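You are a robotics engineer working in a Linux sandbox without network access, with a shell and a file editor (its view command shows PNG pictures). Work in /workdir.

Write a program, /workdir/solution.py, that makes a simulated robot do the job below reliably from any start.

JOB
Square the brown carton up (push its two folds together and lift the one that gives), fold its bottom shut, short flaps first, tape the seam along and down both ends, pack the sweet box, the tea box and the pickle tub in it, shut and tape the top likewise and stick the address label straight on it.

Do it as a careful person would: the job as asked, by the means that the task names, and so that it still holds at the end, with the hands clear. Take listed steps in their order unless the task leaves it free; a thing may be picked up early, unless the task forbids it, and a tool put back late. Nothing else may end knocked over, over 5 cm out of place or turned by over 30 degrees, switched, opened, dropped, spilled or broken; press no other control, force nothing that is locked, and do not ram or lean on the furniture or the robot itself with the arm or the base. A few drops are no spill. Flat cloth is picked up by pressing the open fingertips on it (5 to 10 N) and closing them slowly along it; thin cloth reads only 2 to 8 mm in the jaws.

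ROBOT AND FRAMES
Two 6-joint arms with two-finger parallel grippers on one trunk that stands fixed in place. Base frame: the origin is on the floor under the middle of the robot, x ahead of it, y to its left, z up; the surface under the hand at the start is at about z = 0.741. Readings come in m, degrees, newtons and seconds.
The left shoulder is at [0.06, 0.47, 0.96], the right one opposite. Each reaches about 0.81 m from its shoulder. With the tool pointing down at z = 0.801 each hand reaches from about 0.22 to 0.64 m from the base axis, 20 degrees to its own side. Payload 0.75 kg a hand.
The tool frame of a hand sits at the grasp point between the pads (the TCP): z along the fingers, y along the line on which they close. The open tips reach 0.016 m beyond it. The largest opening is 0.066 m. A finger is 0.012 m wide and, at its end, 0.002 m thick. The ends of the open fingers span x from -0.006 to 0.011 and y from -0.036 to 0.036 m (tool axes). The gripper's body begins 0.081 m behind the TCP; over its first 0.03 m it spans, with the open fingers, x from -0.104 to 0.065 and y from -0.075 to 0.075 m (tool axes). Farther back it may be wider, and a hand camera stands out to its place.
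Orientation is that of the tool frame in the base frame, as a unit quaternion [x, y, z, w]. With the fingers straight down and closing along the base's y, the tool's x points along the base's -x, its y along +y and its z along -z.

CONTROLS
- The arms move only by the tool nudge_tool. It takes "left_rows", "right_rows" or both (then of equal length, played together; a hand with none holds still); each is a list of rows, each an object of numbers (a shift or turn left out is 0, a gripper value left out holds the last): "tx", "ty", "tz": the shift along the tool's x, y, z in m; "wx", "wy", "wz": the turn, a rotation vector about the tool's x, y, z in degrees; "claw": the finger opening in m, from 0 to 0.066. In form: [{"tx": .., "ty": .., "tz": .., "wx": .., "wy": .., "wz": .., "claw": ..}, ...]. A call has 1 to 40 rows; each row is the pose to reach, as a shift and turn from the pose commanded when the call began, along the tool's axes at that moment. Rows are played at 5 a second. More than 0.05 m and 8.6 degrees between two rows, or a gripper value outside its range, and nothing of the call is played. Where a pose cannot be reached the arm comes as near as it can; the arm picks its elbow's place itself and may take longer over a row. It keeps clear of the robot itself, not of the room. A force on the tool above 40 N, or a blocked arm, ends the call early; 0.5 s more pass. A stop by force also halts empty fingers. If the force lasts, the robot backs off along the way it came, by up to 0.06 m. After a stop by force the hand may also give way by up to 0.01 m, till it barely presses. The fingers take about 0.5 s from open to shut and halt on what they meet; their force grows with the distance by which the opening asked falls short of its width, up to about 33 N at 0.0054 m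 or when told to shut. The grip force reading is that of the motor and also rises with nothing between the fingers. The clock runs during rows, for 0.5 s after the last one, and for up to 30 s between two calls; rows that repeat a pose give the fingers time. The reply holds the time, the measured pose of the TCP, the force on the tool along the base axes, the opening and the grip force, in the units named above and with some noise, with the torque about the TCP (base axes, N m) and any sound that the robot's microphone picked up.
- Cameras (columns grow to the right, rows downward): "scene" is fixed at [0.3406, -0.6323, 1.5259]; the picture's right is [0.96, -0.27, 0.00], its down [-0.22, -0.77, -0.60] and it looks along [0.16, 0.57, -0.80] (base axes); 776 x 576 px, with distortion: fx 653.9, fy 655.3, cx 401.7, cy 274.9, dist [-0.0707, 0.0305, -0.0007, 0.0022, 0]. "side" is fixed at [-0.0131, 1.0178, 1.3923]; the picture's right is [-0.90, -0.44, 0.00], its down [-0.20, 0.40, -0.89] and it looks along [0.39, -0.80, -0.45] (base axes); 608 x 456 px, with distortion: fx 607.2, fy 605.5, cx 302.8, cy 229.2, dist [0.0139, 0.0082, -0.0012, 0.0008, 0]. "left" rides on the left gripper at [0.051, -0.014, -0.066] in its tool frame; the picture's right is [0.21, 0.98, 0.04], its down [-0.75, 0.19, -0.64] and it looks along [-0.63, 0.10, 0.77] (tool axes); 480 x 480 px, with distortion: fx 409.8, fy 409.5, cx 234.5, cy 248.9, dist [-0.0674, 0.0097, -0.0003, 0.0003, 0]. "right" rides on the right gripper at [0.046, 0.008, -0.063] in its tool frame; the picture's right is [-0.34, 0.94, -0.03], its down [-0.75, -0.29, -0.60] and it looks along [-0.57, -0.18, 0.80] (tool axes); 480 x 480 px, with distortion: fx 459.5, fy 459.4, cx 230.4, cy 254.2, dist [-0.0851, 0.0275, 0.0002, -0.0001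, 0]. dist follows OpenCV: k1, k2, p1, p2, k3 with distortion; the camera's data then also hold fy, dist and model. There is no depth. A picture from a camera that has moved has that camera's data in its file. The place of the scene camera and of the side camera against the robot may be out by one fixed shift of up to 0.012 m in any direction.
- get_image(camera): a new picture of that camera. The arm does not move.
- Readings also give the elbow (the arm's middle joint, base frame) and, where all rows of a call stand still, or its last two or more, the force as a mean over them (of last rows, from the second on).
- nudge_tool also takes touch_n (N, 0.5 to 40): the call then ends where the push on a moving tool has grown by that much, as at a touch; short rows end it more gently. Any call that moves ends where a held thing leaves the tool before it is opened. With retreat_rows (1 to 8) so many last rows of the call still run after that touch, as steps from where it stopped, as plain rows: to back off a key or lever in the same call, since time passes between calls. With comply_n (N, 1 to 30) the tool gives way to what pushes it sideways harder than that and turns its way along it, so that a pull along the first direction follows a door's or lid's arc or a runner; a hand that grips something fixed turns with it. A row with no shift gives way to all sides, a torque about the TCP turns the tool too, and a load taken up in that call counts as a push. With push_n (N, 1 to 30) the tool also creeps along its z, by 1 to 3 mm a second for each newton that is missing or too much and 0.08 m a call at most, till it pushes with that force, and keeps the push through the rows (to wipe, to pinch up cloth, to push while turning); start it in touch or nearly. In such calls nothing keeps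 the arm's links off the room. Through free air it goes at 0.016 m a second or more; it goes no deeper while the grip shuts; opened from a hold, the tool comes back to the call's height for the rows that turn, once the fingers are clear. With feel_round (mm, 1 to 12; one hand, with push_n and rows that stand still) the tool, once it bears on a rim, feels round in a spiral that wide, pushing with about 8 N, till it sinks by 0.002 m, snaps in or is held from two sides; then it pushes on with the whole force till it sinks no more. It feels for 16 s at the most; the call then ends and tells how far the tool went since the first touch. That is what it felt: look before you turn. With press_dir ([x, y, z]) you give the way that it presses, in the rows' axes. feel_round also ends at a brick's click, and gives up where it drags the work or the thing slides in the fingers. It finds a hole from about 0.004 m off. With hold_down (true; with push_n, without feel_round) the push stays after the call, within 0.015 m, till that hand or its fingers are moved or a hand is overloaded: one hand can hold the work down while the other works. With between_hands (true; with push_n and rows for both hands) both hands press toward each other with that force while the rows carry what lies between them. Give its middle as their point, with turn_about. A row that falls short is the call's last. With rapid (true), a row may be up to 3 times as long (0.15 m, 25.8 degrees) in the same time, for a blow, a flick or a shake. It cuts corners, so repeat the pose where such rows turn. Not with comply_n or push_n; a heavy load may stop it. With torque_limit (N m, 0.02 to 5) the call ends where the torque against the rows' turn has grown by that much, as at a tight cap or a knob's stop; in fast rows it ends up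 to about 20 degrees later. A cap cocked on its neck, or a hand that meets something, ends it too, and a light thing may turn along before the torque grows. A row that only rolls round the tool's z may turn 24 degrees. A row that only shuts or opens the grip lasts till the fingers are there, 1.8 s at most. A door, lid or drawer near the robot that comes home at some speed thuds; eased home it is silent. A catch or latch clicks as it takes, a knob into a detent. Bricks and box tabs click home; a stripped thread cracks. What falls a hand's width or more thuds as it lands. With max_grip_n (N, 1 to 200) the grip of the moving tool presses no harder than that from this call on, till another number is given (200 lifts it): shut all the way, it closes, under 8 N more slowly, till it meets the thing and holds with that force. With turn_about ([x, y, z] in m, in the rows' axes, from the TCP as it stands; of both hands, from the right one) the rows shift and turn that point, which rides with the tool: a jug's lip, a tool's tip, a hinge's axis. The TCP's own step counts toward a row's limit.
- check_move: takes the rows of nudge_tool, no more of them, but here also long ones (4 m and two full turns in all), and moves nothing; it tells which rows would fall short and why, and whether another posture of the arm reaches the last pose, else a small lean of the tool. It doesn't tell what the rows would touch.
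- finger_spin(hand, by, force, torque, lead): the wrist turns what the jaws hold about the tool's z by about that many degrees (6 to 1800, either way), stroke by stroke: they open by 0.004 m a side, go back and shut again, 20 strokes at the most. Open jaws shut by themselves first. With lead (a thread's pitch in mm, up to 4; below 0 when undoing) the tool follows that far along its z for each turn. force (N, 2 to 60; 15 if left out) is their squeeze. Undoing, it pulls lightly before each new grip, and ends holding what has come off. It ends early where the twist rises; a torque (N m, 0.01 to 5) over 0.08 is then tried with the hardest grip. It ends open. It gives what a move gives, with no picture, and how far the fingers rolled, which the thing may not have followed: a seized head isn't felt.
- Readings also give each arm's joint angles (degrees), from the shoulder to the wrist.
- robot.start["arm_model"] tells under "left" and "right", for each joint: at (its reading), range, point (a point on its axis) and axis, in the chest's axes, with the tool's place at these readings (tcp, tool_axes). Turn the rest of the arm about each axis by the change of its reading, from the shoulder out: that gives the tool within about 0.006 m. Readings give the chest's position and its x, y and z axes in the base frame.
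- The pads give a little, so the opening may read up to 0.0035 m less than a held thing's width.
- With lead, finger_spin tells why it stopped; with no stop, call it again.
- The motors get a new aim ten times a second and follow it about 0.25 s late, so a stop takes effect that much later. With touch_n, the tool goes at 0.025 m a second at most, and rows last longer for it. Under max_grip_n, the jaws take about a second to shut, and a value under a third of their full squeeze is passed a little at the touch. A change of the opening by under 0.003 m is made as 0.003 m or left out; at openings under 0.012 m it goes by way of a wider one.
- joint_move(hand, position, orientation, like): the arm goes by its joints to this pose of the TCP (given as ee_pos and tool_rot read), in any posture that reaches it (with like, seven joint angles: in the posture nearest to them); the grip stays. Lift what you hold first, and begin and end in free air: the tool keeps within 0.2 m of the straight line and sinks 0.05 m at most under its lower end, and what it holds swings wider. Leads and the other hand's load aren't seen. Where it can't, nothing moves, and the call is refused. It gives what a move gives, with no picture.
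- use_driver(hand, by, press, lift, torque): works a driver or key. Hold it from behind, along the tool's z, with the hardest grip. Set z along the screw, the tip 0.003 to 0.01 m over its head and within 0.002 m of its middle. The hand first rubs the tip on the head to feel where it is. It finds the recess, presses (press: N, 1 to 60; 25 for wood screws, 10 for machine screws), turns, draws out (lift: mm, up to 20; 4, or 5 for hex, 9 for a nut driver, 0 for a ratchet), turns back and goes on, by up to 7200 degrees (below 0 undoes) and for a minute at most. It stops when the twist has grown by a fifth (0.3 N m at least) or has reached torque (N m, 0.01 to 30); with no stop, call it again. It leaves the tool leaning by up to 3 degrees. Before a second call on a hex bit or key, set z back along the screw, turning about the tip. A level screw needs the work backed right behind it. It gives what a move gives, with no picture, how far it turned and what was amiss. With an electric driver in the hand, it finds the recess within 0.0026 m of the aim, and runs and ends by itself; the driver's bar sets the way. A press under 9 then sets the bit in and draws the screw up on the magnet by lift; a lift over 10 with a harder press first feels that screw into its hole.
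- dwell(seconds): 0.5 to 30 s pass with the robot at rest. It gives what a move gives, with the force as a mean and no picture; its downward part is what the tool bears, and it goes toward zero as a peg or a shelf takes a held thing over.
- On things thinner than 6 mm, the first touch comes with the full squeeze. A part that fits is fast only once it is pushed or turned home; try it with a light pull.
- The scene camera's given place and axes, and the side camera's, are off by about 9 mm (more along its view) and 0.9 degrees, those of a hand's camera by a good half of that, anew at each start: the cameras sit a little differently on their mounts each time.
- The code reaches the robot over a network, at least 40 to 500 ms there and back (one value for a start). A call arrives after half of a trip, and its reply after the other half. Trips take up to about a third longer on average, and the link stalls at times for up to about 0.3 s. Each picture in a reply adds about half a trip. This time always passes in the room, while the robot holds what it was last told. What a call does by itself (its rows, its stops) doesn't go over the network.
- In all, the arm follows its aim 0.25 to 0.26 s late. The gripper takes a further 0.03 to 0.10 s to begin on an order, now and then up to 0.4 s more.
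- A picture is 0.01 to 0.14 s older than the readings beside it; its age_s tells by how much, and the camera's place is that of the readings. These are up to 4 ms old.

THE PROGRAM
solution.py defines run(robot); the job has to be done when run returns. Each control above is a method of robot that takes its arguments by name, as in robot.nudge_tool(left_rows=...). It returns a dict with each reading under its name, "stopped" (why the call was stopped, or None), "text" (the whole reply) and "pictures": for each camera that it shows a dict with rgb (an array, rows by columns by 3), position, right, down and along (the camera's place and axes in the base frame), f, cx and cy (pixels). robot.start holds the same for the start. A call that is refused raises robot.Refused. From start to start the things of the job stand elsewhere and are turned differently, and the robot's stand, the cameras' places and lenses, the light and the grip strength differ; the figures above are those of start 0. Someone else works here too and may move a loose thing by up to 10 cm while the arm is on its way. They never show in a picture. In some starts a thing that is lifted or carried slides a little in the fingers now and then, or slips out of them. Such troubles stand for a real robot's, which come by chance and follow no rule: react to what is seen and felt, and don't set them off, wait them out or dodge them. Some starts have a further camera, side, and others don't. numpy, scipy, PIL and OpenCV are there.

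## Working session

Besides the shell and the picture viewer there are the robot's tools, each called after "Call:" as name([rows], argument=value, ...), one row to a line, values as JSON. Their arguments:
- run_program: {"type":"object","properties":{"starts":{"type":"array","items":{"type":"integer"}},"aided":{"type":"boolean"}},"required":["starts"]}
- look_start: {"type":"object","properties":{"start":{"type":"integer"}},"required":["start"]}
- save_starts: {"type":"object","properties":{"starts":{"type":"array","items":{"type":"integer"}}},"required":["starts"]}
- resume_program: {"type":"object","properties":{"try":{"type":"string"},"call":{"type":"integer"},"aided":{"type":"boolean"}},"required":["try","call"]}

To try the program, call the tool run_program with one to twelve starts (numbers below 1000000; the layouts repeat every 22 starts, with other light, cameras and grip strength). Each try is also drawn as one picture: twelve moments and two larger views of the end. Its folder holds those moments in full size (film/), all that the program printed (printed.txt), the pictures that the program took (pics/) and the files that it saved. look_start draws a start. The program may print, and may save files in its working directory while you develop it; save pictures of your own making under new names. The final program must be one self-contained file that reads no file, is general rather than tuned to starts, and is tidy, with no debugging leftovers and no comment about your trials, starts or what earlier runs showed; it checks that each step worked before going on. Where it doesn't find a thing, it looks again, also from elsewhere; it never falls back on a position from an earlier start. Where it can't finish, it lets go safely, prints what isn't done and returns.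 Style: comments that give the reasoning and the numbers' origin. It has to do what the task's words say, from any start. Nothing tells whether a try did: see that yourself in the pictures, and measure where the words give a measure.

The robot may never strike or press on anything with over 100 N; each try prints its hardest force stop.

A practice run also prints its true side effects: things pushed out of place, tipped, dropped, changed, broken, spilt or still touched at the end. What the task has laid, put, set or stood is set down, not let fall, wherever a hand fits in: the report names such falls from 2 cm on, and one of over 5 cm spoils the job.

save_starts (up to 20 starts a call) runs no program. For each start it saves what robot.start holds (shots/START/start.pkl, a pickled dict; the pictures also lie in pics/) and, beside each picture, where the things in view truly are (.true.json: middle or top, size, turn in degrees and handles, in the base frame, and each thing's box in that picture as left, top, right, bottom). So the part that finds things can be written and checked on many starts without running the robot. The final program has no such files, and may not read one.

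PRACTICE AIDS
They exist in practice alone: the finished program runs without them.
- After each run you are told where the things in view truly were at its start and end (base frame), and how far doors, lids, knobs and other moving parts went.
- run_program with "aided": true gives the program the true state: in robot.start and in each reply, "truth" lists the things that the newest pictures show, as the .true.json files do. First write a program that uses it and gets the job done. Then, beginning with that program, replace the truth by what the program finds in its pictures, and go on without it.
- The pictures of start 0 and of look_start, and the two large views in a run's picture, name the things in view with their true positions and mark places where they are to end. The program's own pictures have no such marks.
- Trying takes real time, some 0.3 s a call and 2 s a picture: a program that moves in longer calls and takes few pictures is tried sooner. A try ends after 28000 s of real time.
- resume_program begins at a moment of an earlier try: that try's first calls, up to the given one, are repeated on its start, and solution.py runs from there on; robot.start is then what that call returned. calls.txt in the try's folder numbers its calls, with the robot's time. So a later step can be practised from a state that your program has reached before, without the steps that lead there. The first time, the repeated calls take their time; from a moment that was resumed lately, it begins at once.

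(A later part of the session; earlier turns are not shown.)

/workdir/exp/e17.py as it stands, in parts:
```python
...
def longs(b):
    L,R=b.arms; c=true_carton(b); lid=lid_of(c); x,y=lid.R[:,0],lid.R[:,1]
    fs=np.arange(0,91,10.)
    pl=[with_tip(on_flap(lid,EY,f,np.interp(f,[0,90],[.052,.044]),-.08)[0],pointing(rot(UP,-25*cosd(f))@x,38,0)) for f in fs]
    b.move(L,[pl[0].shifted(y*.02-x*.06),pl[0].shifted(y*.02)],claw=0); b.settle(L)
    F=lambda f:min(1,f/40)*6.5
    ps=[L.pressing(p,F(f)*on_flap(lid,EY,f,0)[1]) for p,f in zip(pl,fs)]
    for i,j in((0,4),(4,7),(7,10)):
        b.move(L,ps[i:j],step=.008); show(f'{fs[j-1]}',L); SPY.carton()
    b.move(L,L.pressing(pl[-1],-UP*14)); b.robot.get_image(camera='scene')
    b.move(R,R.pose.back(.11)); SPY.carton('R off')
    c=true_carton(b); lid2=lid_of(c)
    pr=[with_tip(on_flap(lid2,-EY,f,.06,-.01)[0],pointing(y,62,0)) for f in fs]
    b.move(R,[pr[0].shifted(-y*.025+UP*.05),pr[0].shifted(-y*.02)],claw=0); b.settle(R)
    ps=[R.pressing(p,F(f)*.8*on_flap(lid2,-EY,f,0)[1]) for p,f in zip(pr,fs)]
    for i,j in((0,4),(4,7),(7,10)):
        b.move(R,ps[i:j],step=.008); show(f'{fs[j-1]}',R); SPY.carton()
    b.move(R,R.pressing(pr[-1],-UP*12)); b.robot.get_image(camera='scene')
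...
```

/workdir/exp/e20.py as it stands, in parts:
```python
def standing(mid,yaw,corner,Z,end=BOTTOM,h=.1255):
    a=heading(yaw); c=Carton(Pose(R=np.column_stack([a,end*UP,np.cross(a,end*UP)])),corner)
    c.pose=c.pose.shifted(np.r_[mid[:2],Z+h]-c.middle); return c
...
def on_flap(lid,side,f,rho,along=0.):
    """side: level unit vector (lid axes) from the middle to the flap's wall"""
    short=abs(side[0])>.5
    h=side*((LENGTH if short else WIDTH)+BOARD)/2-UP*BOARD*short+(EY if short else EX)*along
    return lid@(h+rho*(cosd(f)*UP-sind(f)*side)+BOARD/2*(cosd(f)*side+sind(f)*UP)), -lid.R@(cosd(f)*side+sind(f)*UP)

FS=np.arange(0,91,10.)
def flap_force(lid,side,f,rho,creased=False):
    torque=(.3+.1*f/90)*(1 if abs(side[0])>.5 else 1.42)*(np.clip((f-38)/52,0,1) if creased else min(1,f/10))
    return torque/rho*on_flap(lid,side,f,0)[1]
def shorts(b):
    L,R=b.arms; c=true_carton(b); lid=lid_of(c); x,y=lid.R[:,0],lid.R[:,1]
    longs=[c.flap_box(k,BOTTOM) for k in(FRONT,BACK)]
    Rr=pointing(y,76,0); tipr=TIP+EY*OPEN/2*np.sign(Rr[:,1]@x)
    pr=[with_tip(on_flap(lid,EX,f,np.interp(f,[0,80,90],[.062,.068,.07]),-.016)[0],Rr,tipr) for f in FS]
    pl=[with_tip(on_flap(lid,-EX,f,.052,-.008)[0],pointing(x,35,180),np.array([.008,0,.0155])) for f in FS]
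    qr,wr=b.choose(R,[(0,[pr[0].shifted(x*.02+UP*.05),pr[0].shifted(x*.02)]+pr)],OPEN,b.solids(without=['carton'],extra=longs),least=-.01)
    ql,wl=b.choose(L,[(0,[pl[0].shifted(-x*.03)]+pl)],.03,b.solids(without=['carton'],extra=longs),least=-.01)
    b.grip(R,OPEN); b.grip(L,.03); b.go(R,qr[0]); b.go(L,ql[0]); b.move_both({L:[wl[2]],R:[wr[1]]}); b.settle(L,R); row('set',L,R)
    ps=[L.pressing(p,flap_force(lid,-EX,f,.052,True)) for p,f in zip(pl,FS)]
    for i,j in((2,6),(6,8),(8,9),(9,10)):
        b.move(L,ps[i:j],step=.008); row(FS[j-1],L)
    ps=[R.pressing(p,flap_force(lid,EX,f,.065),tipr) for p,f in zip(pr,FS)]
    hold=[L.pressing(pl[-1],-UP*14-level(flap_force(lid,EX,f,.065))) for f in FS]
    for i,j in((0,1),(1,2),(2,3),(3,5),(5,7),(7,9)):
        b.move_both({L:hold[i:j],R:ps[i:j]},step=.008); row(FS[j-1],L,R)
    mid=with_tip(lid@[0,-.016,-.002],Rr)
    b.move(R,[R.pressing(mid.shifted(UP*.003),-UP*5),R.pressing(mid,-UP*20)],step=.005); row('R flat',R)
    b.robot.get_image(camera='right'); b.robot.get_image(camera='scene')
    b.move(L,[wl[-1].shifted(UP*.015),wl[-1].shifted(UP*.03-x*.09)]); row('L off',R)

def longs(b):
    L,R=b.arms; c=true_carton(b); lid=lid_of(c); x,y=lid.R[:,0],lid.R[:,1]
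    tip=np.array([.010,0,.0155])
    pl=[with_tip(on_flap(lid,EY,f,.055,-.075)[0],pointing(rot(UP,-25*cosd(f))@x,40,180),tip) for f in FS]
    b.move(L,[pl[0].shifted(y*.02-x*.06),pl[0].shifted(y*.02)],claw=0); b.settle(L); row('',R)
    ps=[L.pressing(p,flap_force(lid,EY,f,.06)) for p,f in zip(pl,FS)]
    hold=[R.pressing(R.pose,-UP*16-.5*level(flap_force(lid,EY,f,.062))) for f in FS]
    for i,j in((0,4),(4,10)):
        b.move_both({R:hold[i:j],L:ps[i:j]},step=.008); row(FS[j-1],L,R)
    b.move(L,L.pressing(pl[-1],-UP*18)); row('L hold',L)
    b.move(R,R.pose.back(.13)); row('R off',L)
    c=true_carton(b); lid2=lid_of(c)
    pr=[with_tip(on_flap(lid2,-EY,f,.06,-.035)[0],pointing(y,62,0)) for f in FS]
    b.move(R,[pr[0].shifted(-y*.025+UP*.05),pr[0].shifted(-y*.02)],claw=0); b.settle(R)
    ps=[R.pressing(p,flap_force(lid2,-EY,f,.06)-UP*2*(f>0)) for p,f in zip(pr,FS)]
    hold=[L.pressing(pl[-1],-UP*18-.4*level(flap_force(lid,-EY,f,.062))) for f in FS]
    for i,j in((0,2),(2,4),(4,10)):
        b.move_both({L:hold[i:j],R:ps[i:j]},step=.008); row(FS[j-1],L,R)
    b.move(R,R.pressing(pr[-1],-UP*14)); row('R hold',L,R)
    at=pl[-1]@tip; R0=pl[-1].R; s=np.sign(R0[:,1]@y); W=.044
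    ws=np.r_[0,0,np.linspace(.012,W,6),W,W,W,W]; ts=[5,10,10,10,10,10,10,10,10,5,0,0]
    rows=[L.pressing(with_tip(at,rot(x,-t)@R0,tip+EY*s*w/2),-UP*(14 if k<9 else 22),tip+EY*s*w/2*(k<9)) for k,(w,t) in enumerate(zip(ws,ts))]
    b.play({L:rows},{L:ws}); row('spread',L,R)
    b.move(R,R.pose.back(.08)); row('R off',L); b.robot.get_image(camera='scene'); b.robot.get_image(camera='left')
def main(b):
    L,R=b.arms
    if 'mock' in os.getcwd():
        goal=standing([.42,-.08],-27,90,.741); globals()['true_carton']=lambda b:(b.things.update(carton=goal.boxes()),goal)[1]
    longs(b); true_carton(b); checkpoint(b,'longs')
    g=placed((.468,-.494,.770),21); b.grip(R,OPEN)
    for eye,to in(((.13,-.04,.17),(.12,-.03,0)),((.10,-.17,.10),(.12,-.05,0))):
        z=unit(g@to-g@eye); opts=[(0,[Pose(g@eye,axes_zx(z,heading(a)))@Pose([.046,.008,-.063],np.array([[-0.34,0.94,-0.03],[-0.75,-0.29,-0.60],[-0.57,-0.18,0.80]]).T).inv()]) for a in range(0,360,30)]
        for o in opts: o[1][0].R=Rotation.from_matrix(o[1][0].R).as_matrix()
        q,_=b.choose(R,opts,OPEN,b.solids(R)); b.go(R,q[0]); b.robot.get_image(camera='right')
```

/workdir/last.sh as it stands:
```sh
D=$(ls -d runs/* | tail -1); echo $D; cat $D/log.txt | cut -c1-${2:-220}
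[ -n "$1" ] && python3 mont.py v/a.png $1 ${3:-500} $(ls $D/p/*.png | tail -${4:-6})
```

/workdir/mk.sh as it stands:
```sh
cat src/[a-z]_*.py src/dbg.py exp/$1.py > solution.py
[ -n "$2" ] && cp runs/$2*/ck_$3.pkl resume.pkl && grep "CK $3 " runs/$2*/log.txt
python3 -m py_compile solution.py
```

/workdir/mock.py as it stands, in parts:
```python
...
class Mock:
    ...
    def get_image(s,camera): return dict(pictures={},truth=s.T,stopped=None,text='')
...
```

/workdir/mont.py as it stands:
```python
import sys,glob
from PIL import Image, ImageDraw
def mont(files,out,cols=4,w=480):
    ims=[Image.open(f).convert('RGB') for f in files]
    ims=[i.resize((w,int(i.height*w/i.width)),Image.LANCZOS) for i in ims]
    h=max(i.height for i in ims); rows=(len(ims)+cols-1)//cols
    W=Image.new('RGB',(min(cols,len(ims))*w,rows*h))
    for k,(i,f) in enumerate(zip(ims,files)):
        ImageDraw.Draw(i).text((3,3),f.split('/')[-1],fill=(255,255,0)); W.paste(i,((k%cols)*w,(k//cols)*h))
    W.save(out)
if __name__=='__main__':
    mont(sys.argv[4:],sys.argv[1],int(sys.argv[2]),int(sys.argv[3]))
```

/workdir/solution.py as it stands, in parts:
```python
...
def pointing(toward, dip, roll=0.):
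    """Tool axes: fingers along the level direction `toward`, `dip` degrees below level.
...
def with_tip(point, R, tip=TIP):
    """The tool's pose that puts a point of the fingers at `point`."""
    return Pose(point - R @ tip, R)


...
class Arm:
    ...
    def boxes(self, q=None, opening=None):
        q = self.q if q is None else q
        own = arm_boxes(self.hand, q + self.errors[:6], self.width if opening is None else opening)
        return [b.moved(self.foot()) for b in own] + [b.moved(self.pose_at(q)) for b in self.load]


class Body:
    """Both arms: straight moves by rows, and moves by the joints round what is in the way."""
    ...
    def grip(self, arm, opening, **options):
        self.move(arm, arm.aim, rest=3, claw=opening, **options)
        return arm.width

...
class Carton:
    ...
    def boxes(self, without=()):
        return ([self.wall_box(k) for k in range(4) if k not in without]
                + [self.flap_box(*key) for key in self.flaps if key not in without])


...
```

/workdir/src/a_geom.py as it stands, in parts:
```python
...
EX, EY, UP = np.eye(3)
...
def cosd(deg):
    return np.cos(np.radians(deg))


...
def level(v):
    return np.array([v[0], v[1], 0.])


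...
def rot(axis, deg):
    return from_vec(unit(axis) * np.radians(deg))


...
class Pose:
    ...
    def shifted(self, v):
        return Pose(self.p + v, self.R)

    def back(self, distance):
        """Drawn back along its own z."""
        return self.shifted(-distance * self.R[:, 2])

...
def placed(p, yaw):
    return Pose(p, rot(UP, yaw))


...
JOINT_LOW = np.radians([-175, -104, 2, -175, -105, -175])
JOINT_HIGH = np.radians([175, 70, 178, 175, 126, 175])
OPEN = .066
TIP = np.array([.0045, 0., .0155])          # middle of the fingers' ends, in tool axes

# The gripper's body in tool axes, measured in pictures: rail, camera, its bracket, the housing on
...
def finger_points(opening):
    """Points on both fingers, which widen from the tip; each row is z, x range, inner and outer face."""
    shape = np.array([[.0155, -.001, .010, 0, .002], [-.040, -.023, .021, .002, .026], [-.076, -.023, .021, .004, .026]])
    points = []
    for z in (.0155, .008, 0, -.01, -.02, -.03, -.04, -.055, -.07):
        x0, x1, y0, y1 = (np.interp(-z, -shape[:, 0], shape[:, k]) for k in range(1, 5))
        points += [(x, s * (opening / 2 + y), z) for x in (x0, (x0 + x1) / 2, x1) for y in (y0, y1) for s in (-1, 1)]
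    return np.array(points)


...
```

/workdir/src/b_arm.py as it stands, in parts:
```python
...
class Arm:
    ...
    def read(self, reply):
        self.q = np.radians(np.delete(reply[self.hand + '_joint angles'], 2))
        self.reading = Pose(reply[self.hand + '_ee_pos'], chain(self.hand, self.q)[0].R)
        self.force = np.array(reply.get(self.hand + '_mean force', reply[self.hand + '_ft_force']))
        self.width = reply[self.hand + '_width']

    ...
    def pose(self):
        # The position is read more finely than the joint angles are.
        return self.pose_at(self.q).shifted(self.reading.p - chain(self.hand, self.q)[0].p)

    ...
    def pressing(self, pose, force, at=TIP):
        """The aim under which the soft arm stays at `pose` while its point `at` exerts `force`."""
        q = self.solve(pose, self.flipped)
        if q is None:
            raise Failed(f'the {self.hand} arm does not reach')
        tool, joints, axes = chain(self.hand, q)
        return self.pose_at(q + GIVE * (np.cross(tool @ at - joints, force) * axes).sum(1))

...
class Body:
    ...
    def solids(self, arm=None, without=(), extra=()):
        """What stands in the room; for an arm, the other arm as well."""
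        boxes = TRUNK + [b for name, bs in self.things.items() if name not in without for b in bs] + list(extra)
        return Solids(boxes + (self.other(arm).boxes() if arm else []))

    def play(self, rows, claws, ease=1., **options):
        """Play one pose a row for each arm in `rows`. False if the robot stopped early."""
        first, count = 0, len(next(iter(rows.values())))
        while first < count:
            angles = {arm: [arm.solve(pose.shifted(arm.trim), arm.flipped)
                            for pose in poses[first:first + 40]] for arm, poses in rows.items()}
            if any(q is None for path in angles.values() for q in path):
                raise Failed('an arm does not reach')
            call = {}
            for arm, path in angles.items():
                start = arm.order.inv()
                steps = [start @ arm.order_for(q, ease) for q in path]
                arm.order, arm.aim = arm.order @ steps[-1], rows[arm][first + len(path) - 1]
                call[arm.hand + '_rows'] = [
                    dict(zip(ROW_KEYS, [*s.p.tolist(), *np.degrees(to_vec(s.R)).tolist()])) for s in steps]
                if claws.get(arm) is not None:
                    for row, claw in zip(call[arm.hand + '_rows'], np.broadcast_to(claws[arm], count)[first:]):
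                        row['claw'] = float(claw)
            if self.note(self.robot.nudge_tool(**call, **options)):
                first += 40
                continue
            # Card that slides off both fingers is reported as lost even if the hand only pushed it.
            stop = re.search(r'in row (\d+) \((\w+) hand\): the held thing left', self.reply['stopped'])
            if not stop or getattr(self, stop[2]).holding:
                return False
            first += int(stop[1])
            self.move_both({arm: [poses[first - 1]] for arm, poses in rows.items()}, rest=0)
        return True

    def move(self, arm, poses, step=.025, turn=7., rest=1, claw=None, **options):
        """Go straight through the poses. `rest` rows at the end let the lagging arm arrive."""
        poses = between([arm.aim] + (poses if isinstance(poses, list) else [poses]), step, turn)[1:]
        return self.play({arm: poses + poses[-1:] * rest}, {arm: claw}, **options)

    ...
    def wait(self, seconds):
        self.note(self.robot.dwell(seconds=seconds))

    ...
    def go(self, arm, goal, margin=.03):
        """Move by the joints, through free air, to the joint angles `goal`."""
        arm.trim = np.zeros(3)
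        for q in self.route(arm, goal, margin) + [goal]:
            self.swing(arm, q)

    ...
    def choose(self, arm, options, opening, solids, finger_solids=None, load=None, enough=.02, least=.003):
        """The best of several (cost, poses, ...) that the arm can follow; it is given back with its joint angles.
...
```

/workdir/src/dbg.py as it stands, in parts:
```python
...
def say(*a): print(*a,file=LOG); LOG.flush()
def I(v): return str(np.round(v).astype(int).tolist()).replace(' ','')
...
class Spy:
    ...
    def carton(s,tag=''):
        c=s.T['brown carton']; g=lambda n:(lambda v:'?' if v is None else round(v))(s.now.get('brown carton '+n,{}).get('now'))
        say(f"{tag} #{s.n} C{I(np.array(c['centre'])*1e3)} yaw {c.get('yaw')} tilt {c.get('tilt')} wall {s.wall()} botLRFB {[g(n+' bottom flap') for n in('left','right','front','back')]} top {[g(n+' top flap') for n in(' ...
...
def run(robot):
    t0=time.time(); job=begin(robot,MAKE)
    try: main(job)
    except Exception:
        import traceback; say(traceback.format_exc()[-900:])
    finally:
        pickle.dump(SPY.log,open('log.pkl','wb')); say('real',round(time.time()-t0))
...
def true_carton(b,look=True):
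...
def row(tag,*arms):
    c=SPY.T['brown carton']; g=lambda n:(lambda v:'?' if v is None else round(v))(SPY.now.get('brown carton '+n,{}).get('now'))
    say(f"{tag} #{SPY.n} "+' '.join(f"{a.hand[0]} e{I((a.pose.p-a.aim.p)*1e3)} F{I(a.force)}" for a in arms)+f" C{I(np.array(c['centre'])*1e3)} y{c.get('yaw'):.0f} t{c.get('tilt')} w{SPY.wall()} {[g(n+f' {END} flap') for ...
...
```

View /workdir/v/a.png

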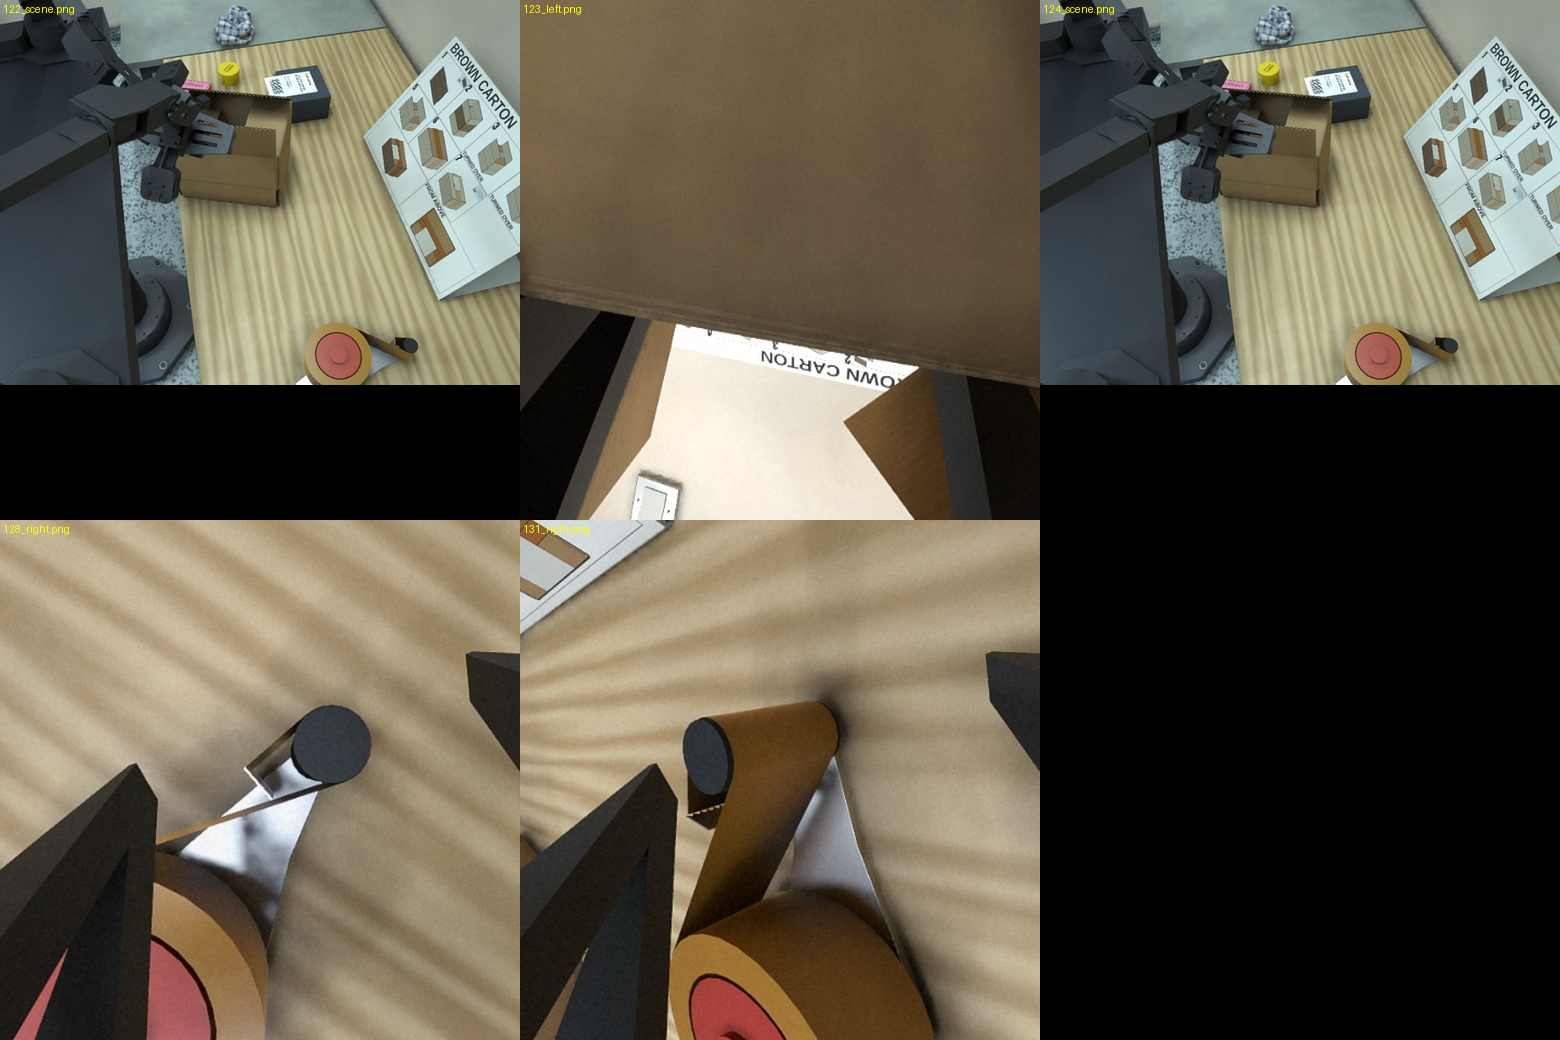

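```bash
cd /workdir && python3 - <<'E'
s=open('exp/e20.py').read()
s=s.replace("on_flap(lid,EY,f,.055,-.075)","on_flap(lid,EY,f,np.interp(f,[40,90],[.06,.042]),-.075)")
s=s.replace("""    b.move(R,R.pose.back(.13)); row('R off',L)
""","""    b.move(R,R.pose.back(.13)); row('R off',L)
    p0=L.pose.p; a0=L.aim
    for d in(y*.015,y*0,x*.015,x*0):
        b.move(L,a0.shifted(d),rest=0); row(f'd{I(d@lid.R*1e3)} {I((L.pose.p-p0)@lid.R*1e3)}',L); b.wait(2); row(f'   {I((L.pose.p-p0)@lid.R*1e3)}',L)
""")
s=s.replace("-UP*18-.4*level(flap_force(lid,-EY,f,.062))","-UP*20")
s=s.replace("row(FS[j-1],L,R)\n    b.move(R,R.pressing(pr","row(FS[j-1],L,R); SPY.carton()\n    b.move(R,R.pressing(pr")
s=s.replace("W=.044","W=.06")
s=s[:s.index("    g=placed((.468")]
open('exp/e20.py','w').write(s)
E
sh mk.sh e20 023 shorts && python3 mock.py r | grep -v ' C\['
```

```text
== CK shorts #105 t=219.2
== CK longs #129 t=44.0
real 0
```

Call:
resume_program(try="023_start0", call=105, aided=true)

```text
start 0: the program ran to its end; ended at 265 s after 27 calls; force stops 0; side effects: parcel left bottom is still touched; parcel back bottom is still touched; parcel front bottom is still touched; picture: runs/026_start0/film.png
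truly, at the start (base frame, m): brown carton middle [0.477, -0.1, 0.743], turned -93.0 degrees; sweet box middle [0.367, 0.255, 0.76], turned -28.0 degrees; brown carton inside top [0.432, -0.098, 0.82], turned -93.0 degrees; tea box middle [0.37, 0.083, 0.762], turned 177.0 degrees; pickle tub middle [0.48, 0.294, 0.761], turned -135.0 degrees; address label middle [0.605, 0.148, 0.816], turned -93.0 degrees; brown carton left bottom flap middle [0.394, -0.066, 0.75], turned to 0.0 degrees (shut 90.0, open 0.0); brown carton front bottom flap middle [0.388, -0.096, 0.743], turned to 0.0 degrees (shut 90.0, open 0.0); brown carton back bottom flap middle [0.38, -0.245, 0.752], turned to 0.0 degrees (shut 90.0, open 0.0); brown carton left wall middle [0.478, -0.07, 0.75], turned to 2.0 degrees (shut 90.0, open 0.0); brown carton right bottom flap middle [0.383, -0.276, 0.746], turned to -0.0 degrees (shut 90.0, open 0.0); brown carton back wall middle [0.469, -0.25, 0.752], turned to 178.0 degrees (shut 90.0, open 0.0); brown carton right wall middle [0.467, -0.28, 0.746], turned to 2.0 degrees (shut 90.0, open 0.0); brown carton left top flap middle [0.563, -0.075, 0.75], turned to 0.0 degrees (shut 90.0, open 0.0); brown carton front top flap middle [0.566, -0.105, 0.743], turned to 0.0 degrees (shut 90.0, open 0.0); brown carton back top flap middle [0.558, -0.255, 0.752], turned to 0.0 degrees (shut 90.0, open 0.0)
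truly, at the end (base frame, m): brown carton middle [0.438, -0.102, 0.868], turned -16.0 degrees; sweet box middle [0.367, 0.255, 0.76], turned -28.0 degrees; brown carton inside top [0.459, -0.028, 0.912], turned -16.0 degrees; tea box middle [0.369, 0.104, 0.762], turned -178.0 degrees; pickle tub middle [0.48, 0.294, 0.761], turned -135.0 degrees; address label middle [0.605, 0.148, 0.816], turned -93.0 degrees; brown carton left bottom flap middle [0.39, -0.008, 0.9], turned to 112.6 degrees (shut 90.0, open 0.0); brown carton left wall middle [0.356, 0.002, 0.868], turned to 90.5 degrees (shut 90.0, open 0.0); brown carton front bottom flap middle [0.436, -0.108, 0.956], turned to -9.7 degrees (shut 90.0, open 0.0); brown carton back bottom flap middle [0.469, 0.009, 0.919], turned to 89.6 degrees (shut 90.0, open 0.0); brown carton left top flap middle [0.357, 0.001, 0.783], turned to 1.3 degrees (shut 90.0, open 0.0); brown carton back wall middle [0.479, 0.046, 0.868], turned to 89.5 degrees (shut 90.0, open 0.0); brown carton right bottom flap middle [0.524, -0.048, 0.915], turned to 89.7 degrees (shut 90.0, open 0.0); brown carton front top flap middle [0.439, -0.1, 0.779], turned to 3.7 degrees (shut 90.0, open 0.0); brown carton back top flap middle [0.478, 0.041, 0.779], turned to 7.4 degrees (shut 90.0, open 0.0); brown carton right wall middle [0.561, -0.058, 0.868], turned to 90.5 degrees (shut 90.0, open 0.0)
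truly, parts that move: brown carton left bottom flap turns from 90 (shut) to 0 (open) degrees: 0 at the start, 0 to 112.6 on the way, 112.6 at the end; brown carton front bottom flap turns from 90 (shut) to 0 (open) degrees: 0 at the start, -9.7 to 3 on the way, -9.7 at the end; brown carton back bottom flap turns from 90 (shut) to 0 (open) degrees: 0 at the start, -5.9 to 90.8 on the way, 89.6 at the end; brown carton left wall turns from 90 (shut) to 0 (open) degrees: 2 at the start, 2 to 91.1 on the way, 90.5 at the end; brown carton right bottom flap turns from 90 (shut) to 0 (open) degrees: -0 at the start, -0 to 107 on the way, 89.7 at the end; brown carton back wall turns from 90 (shut) to 0 (open) degrees: 178 at the start, 88.9 to 178 on the way, 89.5 at the end; brown carton right wall turns from 90 (shut) to 0 (open) degrees: 2 at the start, 2 to 91.1 on the way, 90.5 at the end; brown carton left top flap turns from 90 (shut) to 0 (open) degrees: 0 at the start, -1.3 to 1.4 on the way, 1.3 at the end
```

```bash
cd /workdir && sh last.sh 3 200 520 3
```

```text
runs/026_start0
 #108 r e[9,-1,19] F[0,-3,16] C[388,-153,868] y-30 t90 w90.1 [100,106,-1,-6]
30.0 #109 l e[18,11,7] F[0,10,4] r e[7,1,24] F[-3,-3,21] C[386,-158,868] y-30 t90 w91.0 [99,107,2,30]
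90.0 #110 l e[4,-5,22] F[-1,4,11] r e[6,5,26] F[-1,2,23] C[386,-157,868] y-30 t90 w91.0 [99,107,2,91]
L hold #111 l e[7,-11,42] F[-2,2,20] C[386,-157,868] y-30 t90 w91.0 [99,107,2,91]
R off #112 l e[7,-11,43] F[0,0,24] C[386,-158,868] y-30 t90 w91.1 [90,90,-1,90]
d[0,15,0] [1,17,0] #113 l e[9,-10,43] F[1,-2,16] C[386,-158,868] y-30 t90 w91.1 [90,90,-1,90]
   [1,17,0] #114 l e[8,-10,43] F[1,-4,16] C[386,-158,868] y-30 t90 w91.1 [90,90,-1,90]
d[0,0,0] [1,1,0] #115 l e[8,-11,43] F[-2,5,21] C[386,-158,868] y-30 t90 w91.1 [90,90,-1,90]
   [1,1,0] #116 l e[8,-11,43] F[-2,5,21] C[386,-158,868] y-30 t90 w91.1 [90,90,-1,90]
d[15,0,0] [16,0,0] #117 l e[7,-12,42] F[-2,5,18] C[386,-158,868] y-30 t90 w91.1 [90,90,-1,90]
   [16,0,0] #118 l e[7,-12,42] F[-3,5,19] C[386,-158,868] y-30 t90 w91.1 [90,90,-1,90]
d[0,0,0] [1,2,0] #119 l e[9,-10,43] F[2,-4,17] C[386,-158,868] y-30 t90 w91.1 [90,90,-1,90]
   [1,2,0] #120 l e[8,-10,43] F[1,-4,17] C[386,-158,868] y-30 t90 w91.1 [90,90,-1,90]
10.0 #124 l e[9,-10,47] F[0,2,21] r e[1,-4,-1] F[-4,-5,-1] C[391,-149,868] y-30 t90 w91.1 [90,90,3,90]
 #124 C[391,-149,868] yaw -30.0 tilt 90 wall 91.1 botLRFB [90,90,3,90] top [-1,?,-3,7]
30.0 #125 l e[8,-11,45] F[1,-1,19] r e[2,-3,-2] F[-3,-6,0] C[399,-134,868] y-30 t91 w91.1 [90,90,3,90]
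 #125 C[399,-134,868] yaw -30.0 tilt 91 wall 91.1 botLRFB [90,90,3,90] top [-1,?,-4,19]
90.0 #126 l e[6,-10,35] F[3,-3,14] r e[2,2,2] F[0,0,2] C[445,-100,870] y-13 t91 w90.7 [110,90,1,90]
 #126 C[445,-100,870] yaw -13.0 tilt 91 wall 90.7 botLRFB [110,90,1,90] top [1,?,-2,18]
R hold #127 l e[6,-10,35] F[1,-3,16] r e[1,1,1] F[1,1,3] C[445,-100,870] y-13 t91 w90.7 [110,90,1,90]
spread #128 l e[8,-11,45] F[-1,6,20] r e[1,1,1] F[1,0,3] C[438,-102,868] y-16 t90 w90.5 [112,90,-10,90]
R off #129 l e[8,-11,45] F[0,6,19] C[438,-102,868] y-16 t90 w90.5 [113,90,-10,90]
== CK longs #132 t=263.7
real 59
```

```bash
cd /workdir && cat >> src/dbg.py <<'E'
_note=Body.note
JOB=None
def note_ck(self,reply):
    ok=_note(self,reply)
    if JOB is not None and 'mock' not in os.getcwd():
        os.makedirs('ck',exist_ok=True); r=self.robot; self.robot=None; pickle.dump((SPY.n,SPY.T,JOB),open(f'ck/{SPY.n}.pkl','wb')); self.robot=r
    return ok
Body.note=note_ck
E
sed -i "s/    t0=time.time(); job=begin(robot,MAKE)/    global JOB\n    t0=time.time(); JOB=job=begin(robot,MAKE)/" src/dbg.py
cat > mk.sh <<'E'
cat src/[a-z]_*.py src/dbg.py exp/$1.py > solution.py
if [ -n "$2" ]; then if [ -f runs/$2*/ck/$3.pkl ]; then cp runs/$2*/ck/$3.pkl resume.pkl; else cp runs/$2*/ck_$3.pkl resume.pkl && grep "CK $3 " runs/$2*/log.txt; fi; fi
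python3 -m py_compile solution.py
E
python3 - <<'E'
s=open('exp/e20.py').read()
s=s[:s.index("    p0=L.pose.p; a0=L.aim")]+'''
    def rub(A,tag):
        p0=A.pose.p; a0=A.aim
        for d in(x*.015,x*0):
            b.move(A,a0.shifted(d),rest=0); row(f'{tag} d{I(d@lid.R*1e3)} {I((A.pose.p-p0)@lid.R*1e3)}',A)
    for F in(9,):
        b.move(L,L.pressing(pl[-1],-UP*F)); rub(L,f'L{F}')
    b.grip(R,0)
    for dip,w in((86,0),(70,0),(70,.02)):
        p=with_tip(lid@[.04,.02,.002],pointing(y,dip,0)); b.move(R,p.back(.1)); b.move(R,p.back(.01),claw=w); b.move(R,R.pressing(p,-UP*10)); rub(R,f'R{dip}'); b.move(R,p.back(.1))
def main(b):
    if 'mock' in os.getcwd():
        goal=standing([.42,-.09],-30,90,.741); globals()['true_carton']=lambda b:(b.things.update(carton=goal.boxes()),goal)[1]
    longs(b)
'''
open('exp/e21.py','w').write(s.replace("p.back(.1))","p.back(.06))").replace("((86,0)","((82,0)"))
E
sh mk.sh e21 023 shorts && python3 mock.py r | grep -v ' C\['
```

```text
== CK shorts #105 t=219.2
real 0
```

Call:
resume_program(try="023_start0", call=105, aided=true)

```text
start 0: the program ran to its end; ended at 260 s after 29 calls; force stops 0; side effects: parcel back bottom is still touched; picture: runs/027_start0/film.png
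truly, at the start (base frame, m): brown carton middle [0.477, -0.1, 0.743], turned -93.0 degrees; sweet box middle [0.367, 0.255, 0.76], turned -28.0 degrees; brown carton inside top [0.432, -0.098, 0.82], turned -93.0 degrees; tea box middle [0.37, 0.083, 0.762], turned 177.0 degrees; pickle tub middle [0.48, 0.294, 0.761], turned -135.0 degrees; address label middle [0.605, 0.148, 0.816], turned -93.0 degrees; brown carton left bottom flap middle [0.394, -0.066, 0.75], turned to 0.0 degrees (shut 90.0, open 0.0); brown carton front bottom flap middle [0.388, -0.096, 0.743], turned to 0.0 degrees (shut 90.0, open 0.0); brown carton back bottom flap middle [0.38, -0.245, 0.752], turned to 0.0 degrees (shut 90.0, open 0.0); brown carton left wall middle [0.478, -0.07, 0.75], turned to 2.0 degrees (shut 90.0, open 0.0); brown carton right bottom flap middle [0.383, -0.276, 0.746], turned to -0.0 degrees (shut 90.0, open 0.0); brown carton back wall middle [0.469, -0.25, 0.752], turned to 178.0 degrees (shut 90.0, open 0.0); brown carton right wall middle [0.467, -0.28, 0.746], turned to 2.0 degrees (shut 90.0, open 0.0); brown carton left top flap middle [0.563, -0.075, 0.75], turned to 0.0 degrees (shut 90.0, open 0.0); brown carton front top flap middle [0.566, -0.105, 0.743], turned to 0.0 degrees (shut 90.0, open 0.0); brown carton back top flap middle [0.558, -0.255, 0.752], turned to 0.0 degrees (shut 90.0, open 0.0)
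truly, at the end (base frame, m): brown carton middle [0.387, -0.156, 0.868], turned -30.0 degrees; sweet box middle [0.367, 0.255, 0.76], turned -28.0 degrees; brown carton inside top [0.425, -0.089, 0.912], turned -30.0 degrees; tea box middle [0.37, 0.086, 0.762], turned 179.0 degrees; pickle tub middle [0.48, 0.294, 0.761], turned -135.0 degrees; address label middle [0.605, 0.148, 0.816], turned -93.0 degrees; brown carton left bottom flap middle [0.364, -0.054, 0.915], turned to 90.0 degrees (shut 90.0, open 0.0); brown carton back bottom flap middle [0.441, -0.054, 0.918], turned to 90.3 degrees (shut 90.0, open 0.0); brown carton right bottom flap middle [0.483, -0.123, 0.915], turned to 90.0 degrees (shut 90.0, open 0.0); brown carton front bottom flap middle [0.386, -0.157, 0.957], turned to -1.0 degrees (shut 90.0, open 0.0); brown carton left wall middle [0.331, -0.035, 0.868], turned to 91.1 degrees (shut 90.0, open 0.0); brown carton back wall middle [0.46, -0.021, 0.868], turned to 88.9 degrees (shut 90.0, open 0.0); brown carton right wall middle [0.516, -0.141, 0.868], turned to 91.1 degrees (shut 90.0, open 0.0); brown carton left top flap middle [0.33, -0.035, 0.783], turned to -1.3 degrees (shut 90.0, open 0.0); brown carton back top flap middle [0.46, -0.022, 0.779], turned to 1.7 degrees (shut 90.0, open 0.0); brown carton front top flap middle [0.387, -0.155, 0.779], turned to 2.2 degrees (shut 90.0, open 0.0)
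truly, parts that move: brown carton left bottom flap turns from 90 (shut) to 0 (open) degrees: 0 at the start, 0 to 99.6 on the way, 90 at the end; brown carton front bottom flap turns from 90 (shut) to 0 (open) degrees: 0 at the start, -1 to 2 on the way, -1 at the end; brown carton back bottom flap turns from 90 (shut) to 0 (open) degrees: 0 at the start, -5.9 to 90.8 on the way, 90.3 at the end; brown carton left wall turns from 90 (shut) to 0 (open) degrees: 2 at the start, 2 to 91.1 on the way, 91.1 at the end; brown carton right bottom flap turns from 90 (shut) to 0 (open) degrees: -0 at the start, -0 to 107 on the way, 90 at the end; brown carton back wall turns from 90 (shut) to 0 (open) degrees: 178 at the start, 88.9 to 178 on the way, 88.9 at the end; brown carton right wall turns from 90 (shut) to 0 (open) degrees: 2 at the start, 2 to 91.1 on the way, 91.1 at the end; brown carton left top flap turns from 90 (shut) to 0 (open) degrees: 0 at the start, -1.3 to 0 on the way, -1.3 at the end
```

```bash
cd /workdir && sh last.sh
```

```text
runs/027_start0
 #108 r e[9,-1,19] F[0,-3,16] C[388,-153,868] y-30 t90 w90.1 [100,106,-1,-6]
30.0 #109 l e[18,10,6] F[0,10,4] r e[7,1,24] F[-3,-3,21] C[386,-158,868] y-30 t90 w90.9 [99,107,2,31]
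90.0 #110 l e[5,-5,22] F[-1,4,11] r e[6,5,26] F[-1,2,23] C[386,-157,868] y-30 t90 w90.9 [99,107,2,91]
L hold #111 l e[8,-11,42] F[0,-1,20] C[386,-157,868] y-30 t90 w90.9 [99,107,2,91]
R off #112 l e[7,-11,42] F[1,-2,24] C[386,-158,868] y-30 t90 w91.0 [90,90,-1,90]
L9 d[15,0,0] [16,2,0] #114 l e[6,-4,21] F[-2,3,9] C[386,-158,868] y-30 t90 w91.0 [90,90,-1,90]
L9 d[0,0,0] [1,1,0] #115 l e[5,-5,22] F[2,-5,8] C[386,-158,868] y-30 t90 w91.0 [90,90,-1,90]
R82 d[15,0,0] [0,4,0] #120 r e[-7,13,20] F[-8,-3,13] C[389,-151,868] y-30 t90 w91.0 [90,90,-1,90]
R82 d[0,0,0] [0,1,0] #121 r e[4,3,20] F[6,4,11] C[388,-154,868] y-30 t90 w91.0 [90,90,-1,90]
R70 d[15,0,0] [0,5,0] #126 r e[-5,16,22] F[-8,-2,13] C[391,-148,868] y-30 t90 w91.0 [90,90,-1,90]
R70 d[0,0,0] [0,0,0] #127 r e[5,5,23] F[2,1,11] C[389,-151,868] y-30 t90 w91.0 [90,90,-1,90]
R70 d[15,0,0] [0,5,0] #132 r e[-5,13,22] F[-7,-2,13] C[391,-148,868] y-30 t90 w91.1 [90,90,-1,90]
R70 d[0,0,0] [0,0,0] #133 r e[6,2,23] F[4,1,10] C[389,-152,868] y-30 t90 w91.1 [90,90,-1,90]
real 52
```

```bash
cd /workdir
python3 - <<'E'
s=open('src/a_geom.py').read()
s=s.replace("TIP = np.array([.0045, 0., .0155])          # middle of the fingers' ends, in tool axes\n","TIP = np.array([.002, 0., .016])            # middle of the fingers' ends, in tool axes\nPAD = np.array([-.006, 0., .016])           # the corner where the rubber stands out; the rest of a finger is slippery\n")
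s=s.replace("for x in (x0, (x0 + x1) / 2, x1)","for x in (min(x0, PAD[0]), (x0 + x1) / 2, x1)")
open('src/a_geom.py','w').write(s)
s=open('exp/e20.py').read()
s=s.replace(s[s.index("    p0=L.pose.p; a0=L.aim"):s.index("    c=true_carton(b); lid2")],"")
s=s.replace("tip=np.array([.010,0,.0155])","tip=PAD").replace("pointing(rot(UP,-25*cosd(f))@x,40,180)","pointing(rot(UP,-8*cosd(f))@x,44,0)").replace("[.06,.042]","[.06,.05]")
s=s.replace("hold=[L.pressing(pl[-1],-UP*20)","hold=[L.pressing(pl[-1],-UP*14-.8*level(flap_force(lid,-EY,f,.062)))").replace("L.pressing(pl[-1],-UP*18)","L.pressing(pl[-1],-UP*14)").replace("; SPY.carton()\n    b.move(R,R.pressing(pr","\n    b.move(R,R.pressing(pr").replace("W=.06","W=.05")
s=s.replace("b.robot.get_image(camera='scene'); b.robot.get_image(camera='left')","")
open('exp/e20.py','w').write(s)
E
sh mk.sh e20 023 shorts && python3 mock.py r | grep -v ' C\['
```

```text
== CK shorts #105 t=219.2
== CK longs #119 t=36.4
real 0
```

Call:
resume_program(try="023_start0", call=105, aided=true)

```text
start 0: the program ran to its end; ended at 247 s after 17 calls; force stops 0; side effects: none; picture: runs/028_start0/film.png
truly, at the start (base frame, m): brown carton middle [0.477, -0.1, 0.743], turned -93.0 degrees; sweet box middle [0.367, 0.255, 0.76], turned -28.0 degrees; brown carton inside top [0.432, -0.098, 0.82], turned -93.0 degrees; tea box middle [0.37, 0.083, 0.762], turned 177.0 degrees; pickle tub middle [0.48, 0.294, 0.761], turned -135.0 degrees; address label middle [0.605, 0.148, 0.816], turned -93.0 degrees; brown carton left bottom flap middle [0.394, -0.066, 0.75], turned to 0.0 degrees (shut 90.0, open 0.0); brown carton front bottom flap middle [0.388, -0.096, 0.743], turned to 0.0 degrees (shut 90.0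, open 0.0); brown carton back bottom flap middle [0.38, -0.245, 0.752], turned to 0.0 degrees (shut 90.0, open 0.0); brown carton left wall middle [0.478, -0.07, 0.75], turned to 2.0 degrees (shut 90.0, open 0.0); brown carton right bottom flap middle [0.383, -0.276, 0.746], turned to -0.0 degrees (shut 90.0, open 0.0); brown carton back wall middle [0.469, -0.25, 0.752], turned to 178.0 degrees (shut 90.0, open 0.0); brown carton right wall middle [0.467, -0.28, 0.746], turned to 2.0 degrees (shut 90.0, open 0.0); brown carton left top flap middle [0.563, -0.075, 0.75], turned to 0.0 degrees (shut 90.0, open 0.0); brown carton front top flap middle [0.566, -0.105, 0.743], turned to 0.0 degrees (shut 90.0, open 0.0); brown carton back top flap middle [0.558, -0.255, 0.752], turned to 0.0 degrees (shut 90.0, open 0.0)
truly, at the end (base frame, m): brown carton middle [0.425, -0.113, 0.868], turned -26.0 degrees; sweet box middle [0.367, 0.255, 0.76], turned -28.0 degrees; brown carton inside top [0.46, -0.044, 0.912], turned -26.0 degrees; tea box middle [0.372, 0.092, 0.762], turned -173.0 degrees; pickle tub middle [0.48, 0.294, 0.761], turned -135.0 degrees; address label middle [0.605, 0.148, 0.816], turned -93.0 degrees; brown carton front bottom flap middle [0.426, -0.112, 0.957], turned to 1.2 degrees (shut 90.0, open 0.0); brown carton left bottom flap middle [0.397, -0.015, 0.928], turned to 69.3 degrees (shut 90.0, open 0.0); brown carton left wall middle [0.366, 0.002, 0.868], turned to 88.1 degrees (shut 90.0, open 0.0); brown carton left top flap middle [0.365, 0.003, 0.783], turned to -1.0 degrees (shut 90.0, open 0.0); brown carton right bottom flap middle [0.527, -0.077, 0.932], turned to 63.0 degrees (shut 90.0, open 0.0); brown carton back bottom flap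 middle [0.5, 0.026, 0.956], turned to -5.9 degrees (shut 90.0, open 0.0); brown carton back wall middle [0.498, 0.022, 0.868], turned to 91.9 degrees (shut 90.0, open 0.0); brown carton front top flap middle [0.425, -0.114, 0.779], turned to -0.9 degrees (shut 90.0, open 0.0); brown carton right wall middle [0.557, -0.093, 0.868], turned to 88.1 degrees (shut 90.0, open 0.0); brown carton back top flap middle [0.498, 0.022, 0.779], turned to 1.1 degrees (shut 90.0, open 0.0)
truly, parts that move: brown carton left bottom flap turns from 90 (shut) to 0 (open) degrees: 0 at the start, 0 to 99.9 on the way, 69.3 at the end; brown carton front bottom flap turns from 90 (shut) to 0 (open) degrees: 0 at the start, -1 to 1.2 on the way, 1.2 at the end; brown carton back bottom flap turns from 90 (shut) to 0 (open) degrees: 0 at the start, -5.9 to 0 on the way, -5.9 at the end; brown carton left wall turns from 90 (shut) to 0 (open) degrees: 2 at the start, 2 to 90.1 on the way, 88.1 at the end; brown carton right bottom flap turns from 90 (shut) to 0 (open) degrees: -0 at the start, -0 to 106.2 on the way, 63 at the end; brown carton back wall turns from 90 (shut) to 0 (open) degrees: 178 at the start, 89.9 to 178 on the way, 91.9 at the end; brown carton right wall turns from 90 (shut) to 0 (open) degrees: 2 at the start, 2 to 90.1 on the way, 88.1 at the end; brown carton left top flap turns from 90 (shut) to 0 (open) degrees: 0 at the start, -1.3 to 0 on the way, -1 at the end
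```

```bash
cd /workdir && sh last.sh
```

```text
runs/028_start0
TEXT 107 ['left hand out of reach, approached as far as the arm can: row 15 (row 15: joint 6 at its end (1 is at the shoulder); short by 0.002 m and 4.0 degrees)']
 #108 r e[9,-1,19] F[0,-3,16] C[388,-153,868] y-30 t90 w90.1 [100,106,-1,-6]
TEXT 109 ['left hand out of reach, approached as far as the arm can: row 5 (row 5: joint 6 at its end (1 is at the shoulder); short by 0.01 m and 0.0 degrees)']
30.0 #109 l e[-42,43,1] F[2,-4,0] r e[7,3,25] F[-2,-1,19] C[388,-154,868] y-30 t90 w90.1 [100,106,-1,-6]
TEXT 110 ['left hand out of reach, approached as far as the arm can: row 2 (row 2: joint 6 at its end (1 is at the shoulder); short by 0.008 m and 1.0 degrees)']
90.0 #110 l e[-50,45,65] F[1,-2,1] r e[7,6,27] F[-1,-1,20] C[388,-154,868] y-30 t90 w90.1 [100,106,-1,-6]
L hold #111 l e[-40,49,73] F[1,-1,1] C[388,-154,868] y-30 t90 w90.1 [100,106,-1,-6]
R off #112 l e[-40,49,74] F[0,-2,1] C[381,-162,868] y-29 t90 w89.7 [69,63,1,-6]
10.0 #116 l e[-40,72,57] F[2,-6,-2] r e[1,-2,0] F[-3,-5,-2] C[373,-142,868] y-36 t90 w89.7 [69,63,1,-6]
30.0 #117 l e[-42,72,57] F[1,-3,-2] r e[0,-2,-1] F[-3,-4,-1] C[378,-132,878] y-37 t94 w89.7 [69,63,1,-6]
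90.0 #118 l e[-41,49,72] F[-2,6,0] r e[4,4,15] F[-1,-1,13] C[427,-111,868] y-26 t90 w88.1 [69,63,1,-6]
R hold #119 l e[-41,49,72] F[-2,6,-1] r e[5,6,19] F[-3,-5,16] C[427,-110,868] y-26 t90 w88.1 [69,63,1,-6]
TEXT 120 ['left hand out of reach, approached as far as the arm can: row 10 (row 10: joint 6 at its end (1 is at the shoulder); short by 0.01 m and 4.0 degrees)']
spread #120 l e[-42,69,76] F[1,-2,0] r e[5,6,19] F[-3,-5,15] C[427,-110,868] y-26 t90 w88.1 [69,63,1,-6]
R off #121 l e[-42,70,76] F[0,-2,0] C[425,-113,868] y-26 t90 w88.1 [69,63,1,-6]
== CK longs #122 t=246.7
real 34
```

```bash
cd /workdir && python3 - <<'E'
s=open('src/b_arm.py').read()
s=s.replace("if any(q is None for path in angles.values() for q in path):","if any(q is None or (q < JOINT_LOW).any() or (q > JOINT_HIGH).any() for path in angles.values() for q in path):")
open('src/b_arm.py','w').write(s)
s=open('exp/e20.py').read()
s=s.replace("b.move(L,[pl[0].shifted(y*.02-x*.06),pl[0].shifted(y*.02)],claw=0);","b.grip(L,0); q,w=b.choose(L,[(0,[pl[0].shifted(y*.03)]+pl)],0,b.solids(L,without=['carton'])); say(I(np.degrees(q[0])),I(np.degrees(q[-1]))); b.go(L,q[0]);")
open('exp/e20.py','w').write(s)
E
sh mk.sh e20 023 shorts && python3 mock.py r | grep -v ' C\['
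```

```text
== CK shorts #105 t=219.2
[57,11,100,145,-29,50] [69,26,90,128,-38,78]
== CK longs #121 t=36.4
real 0
```

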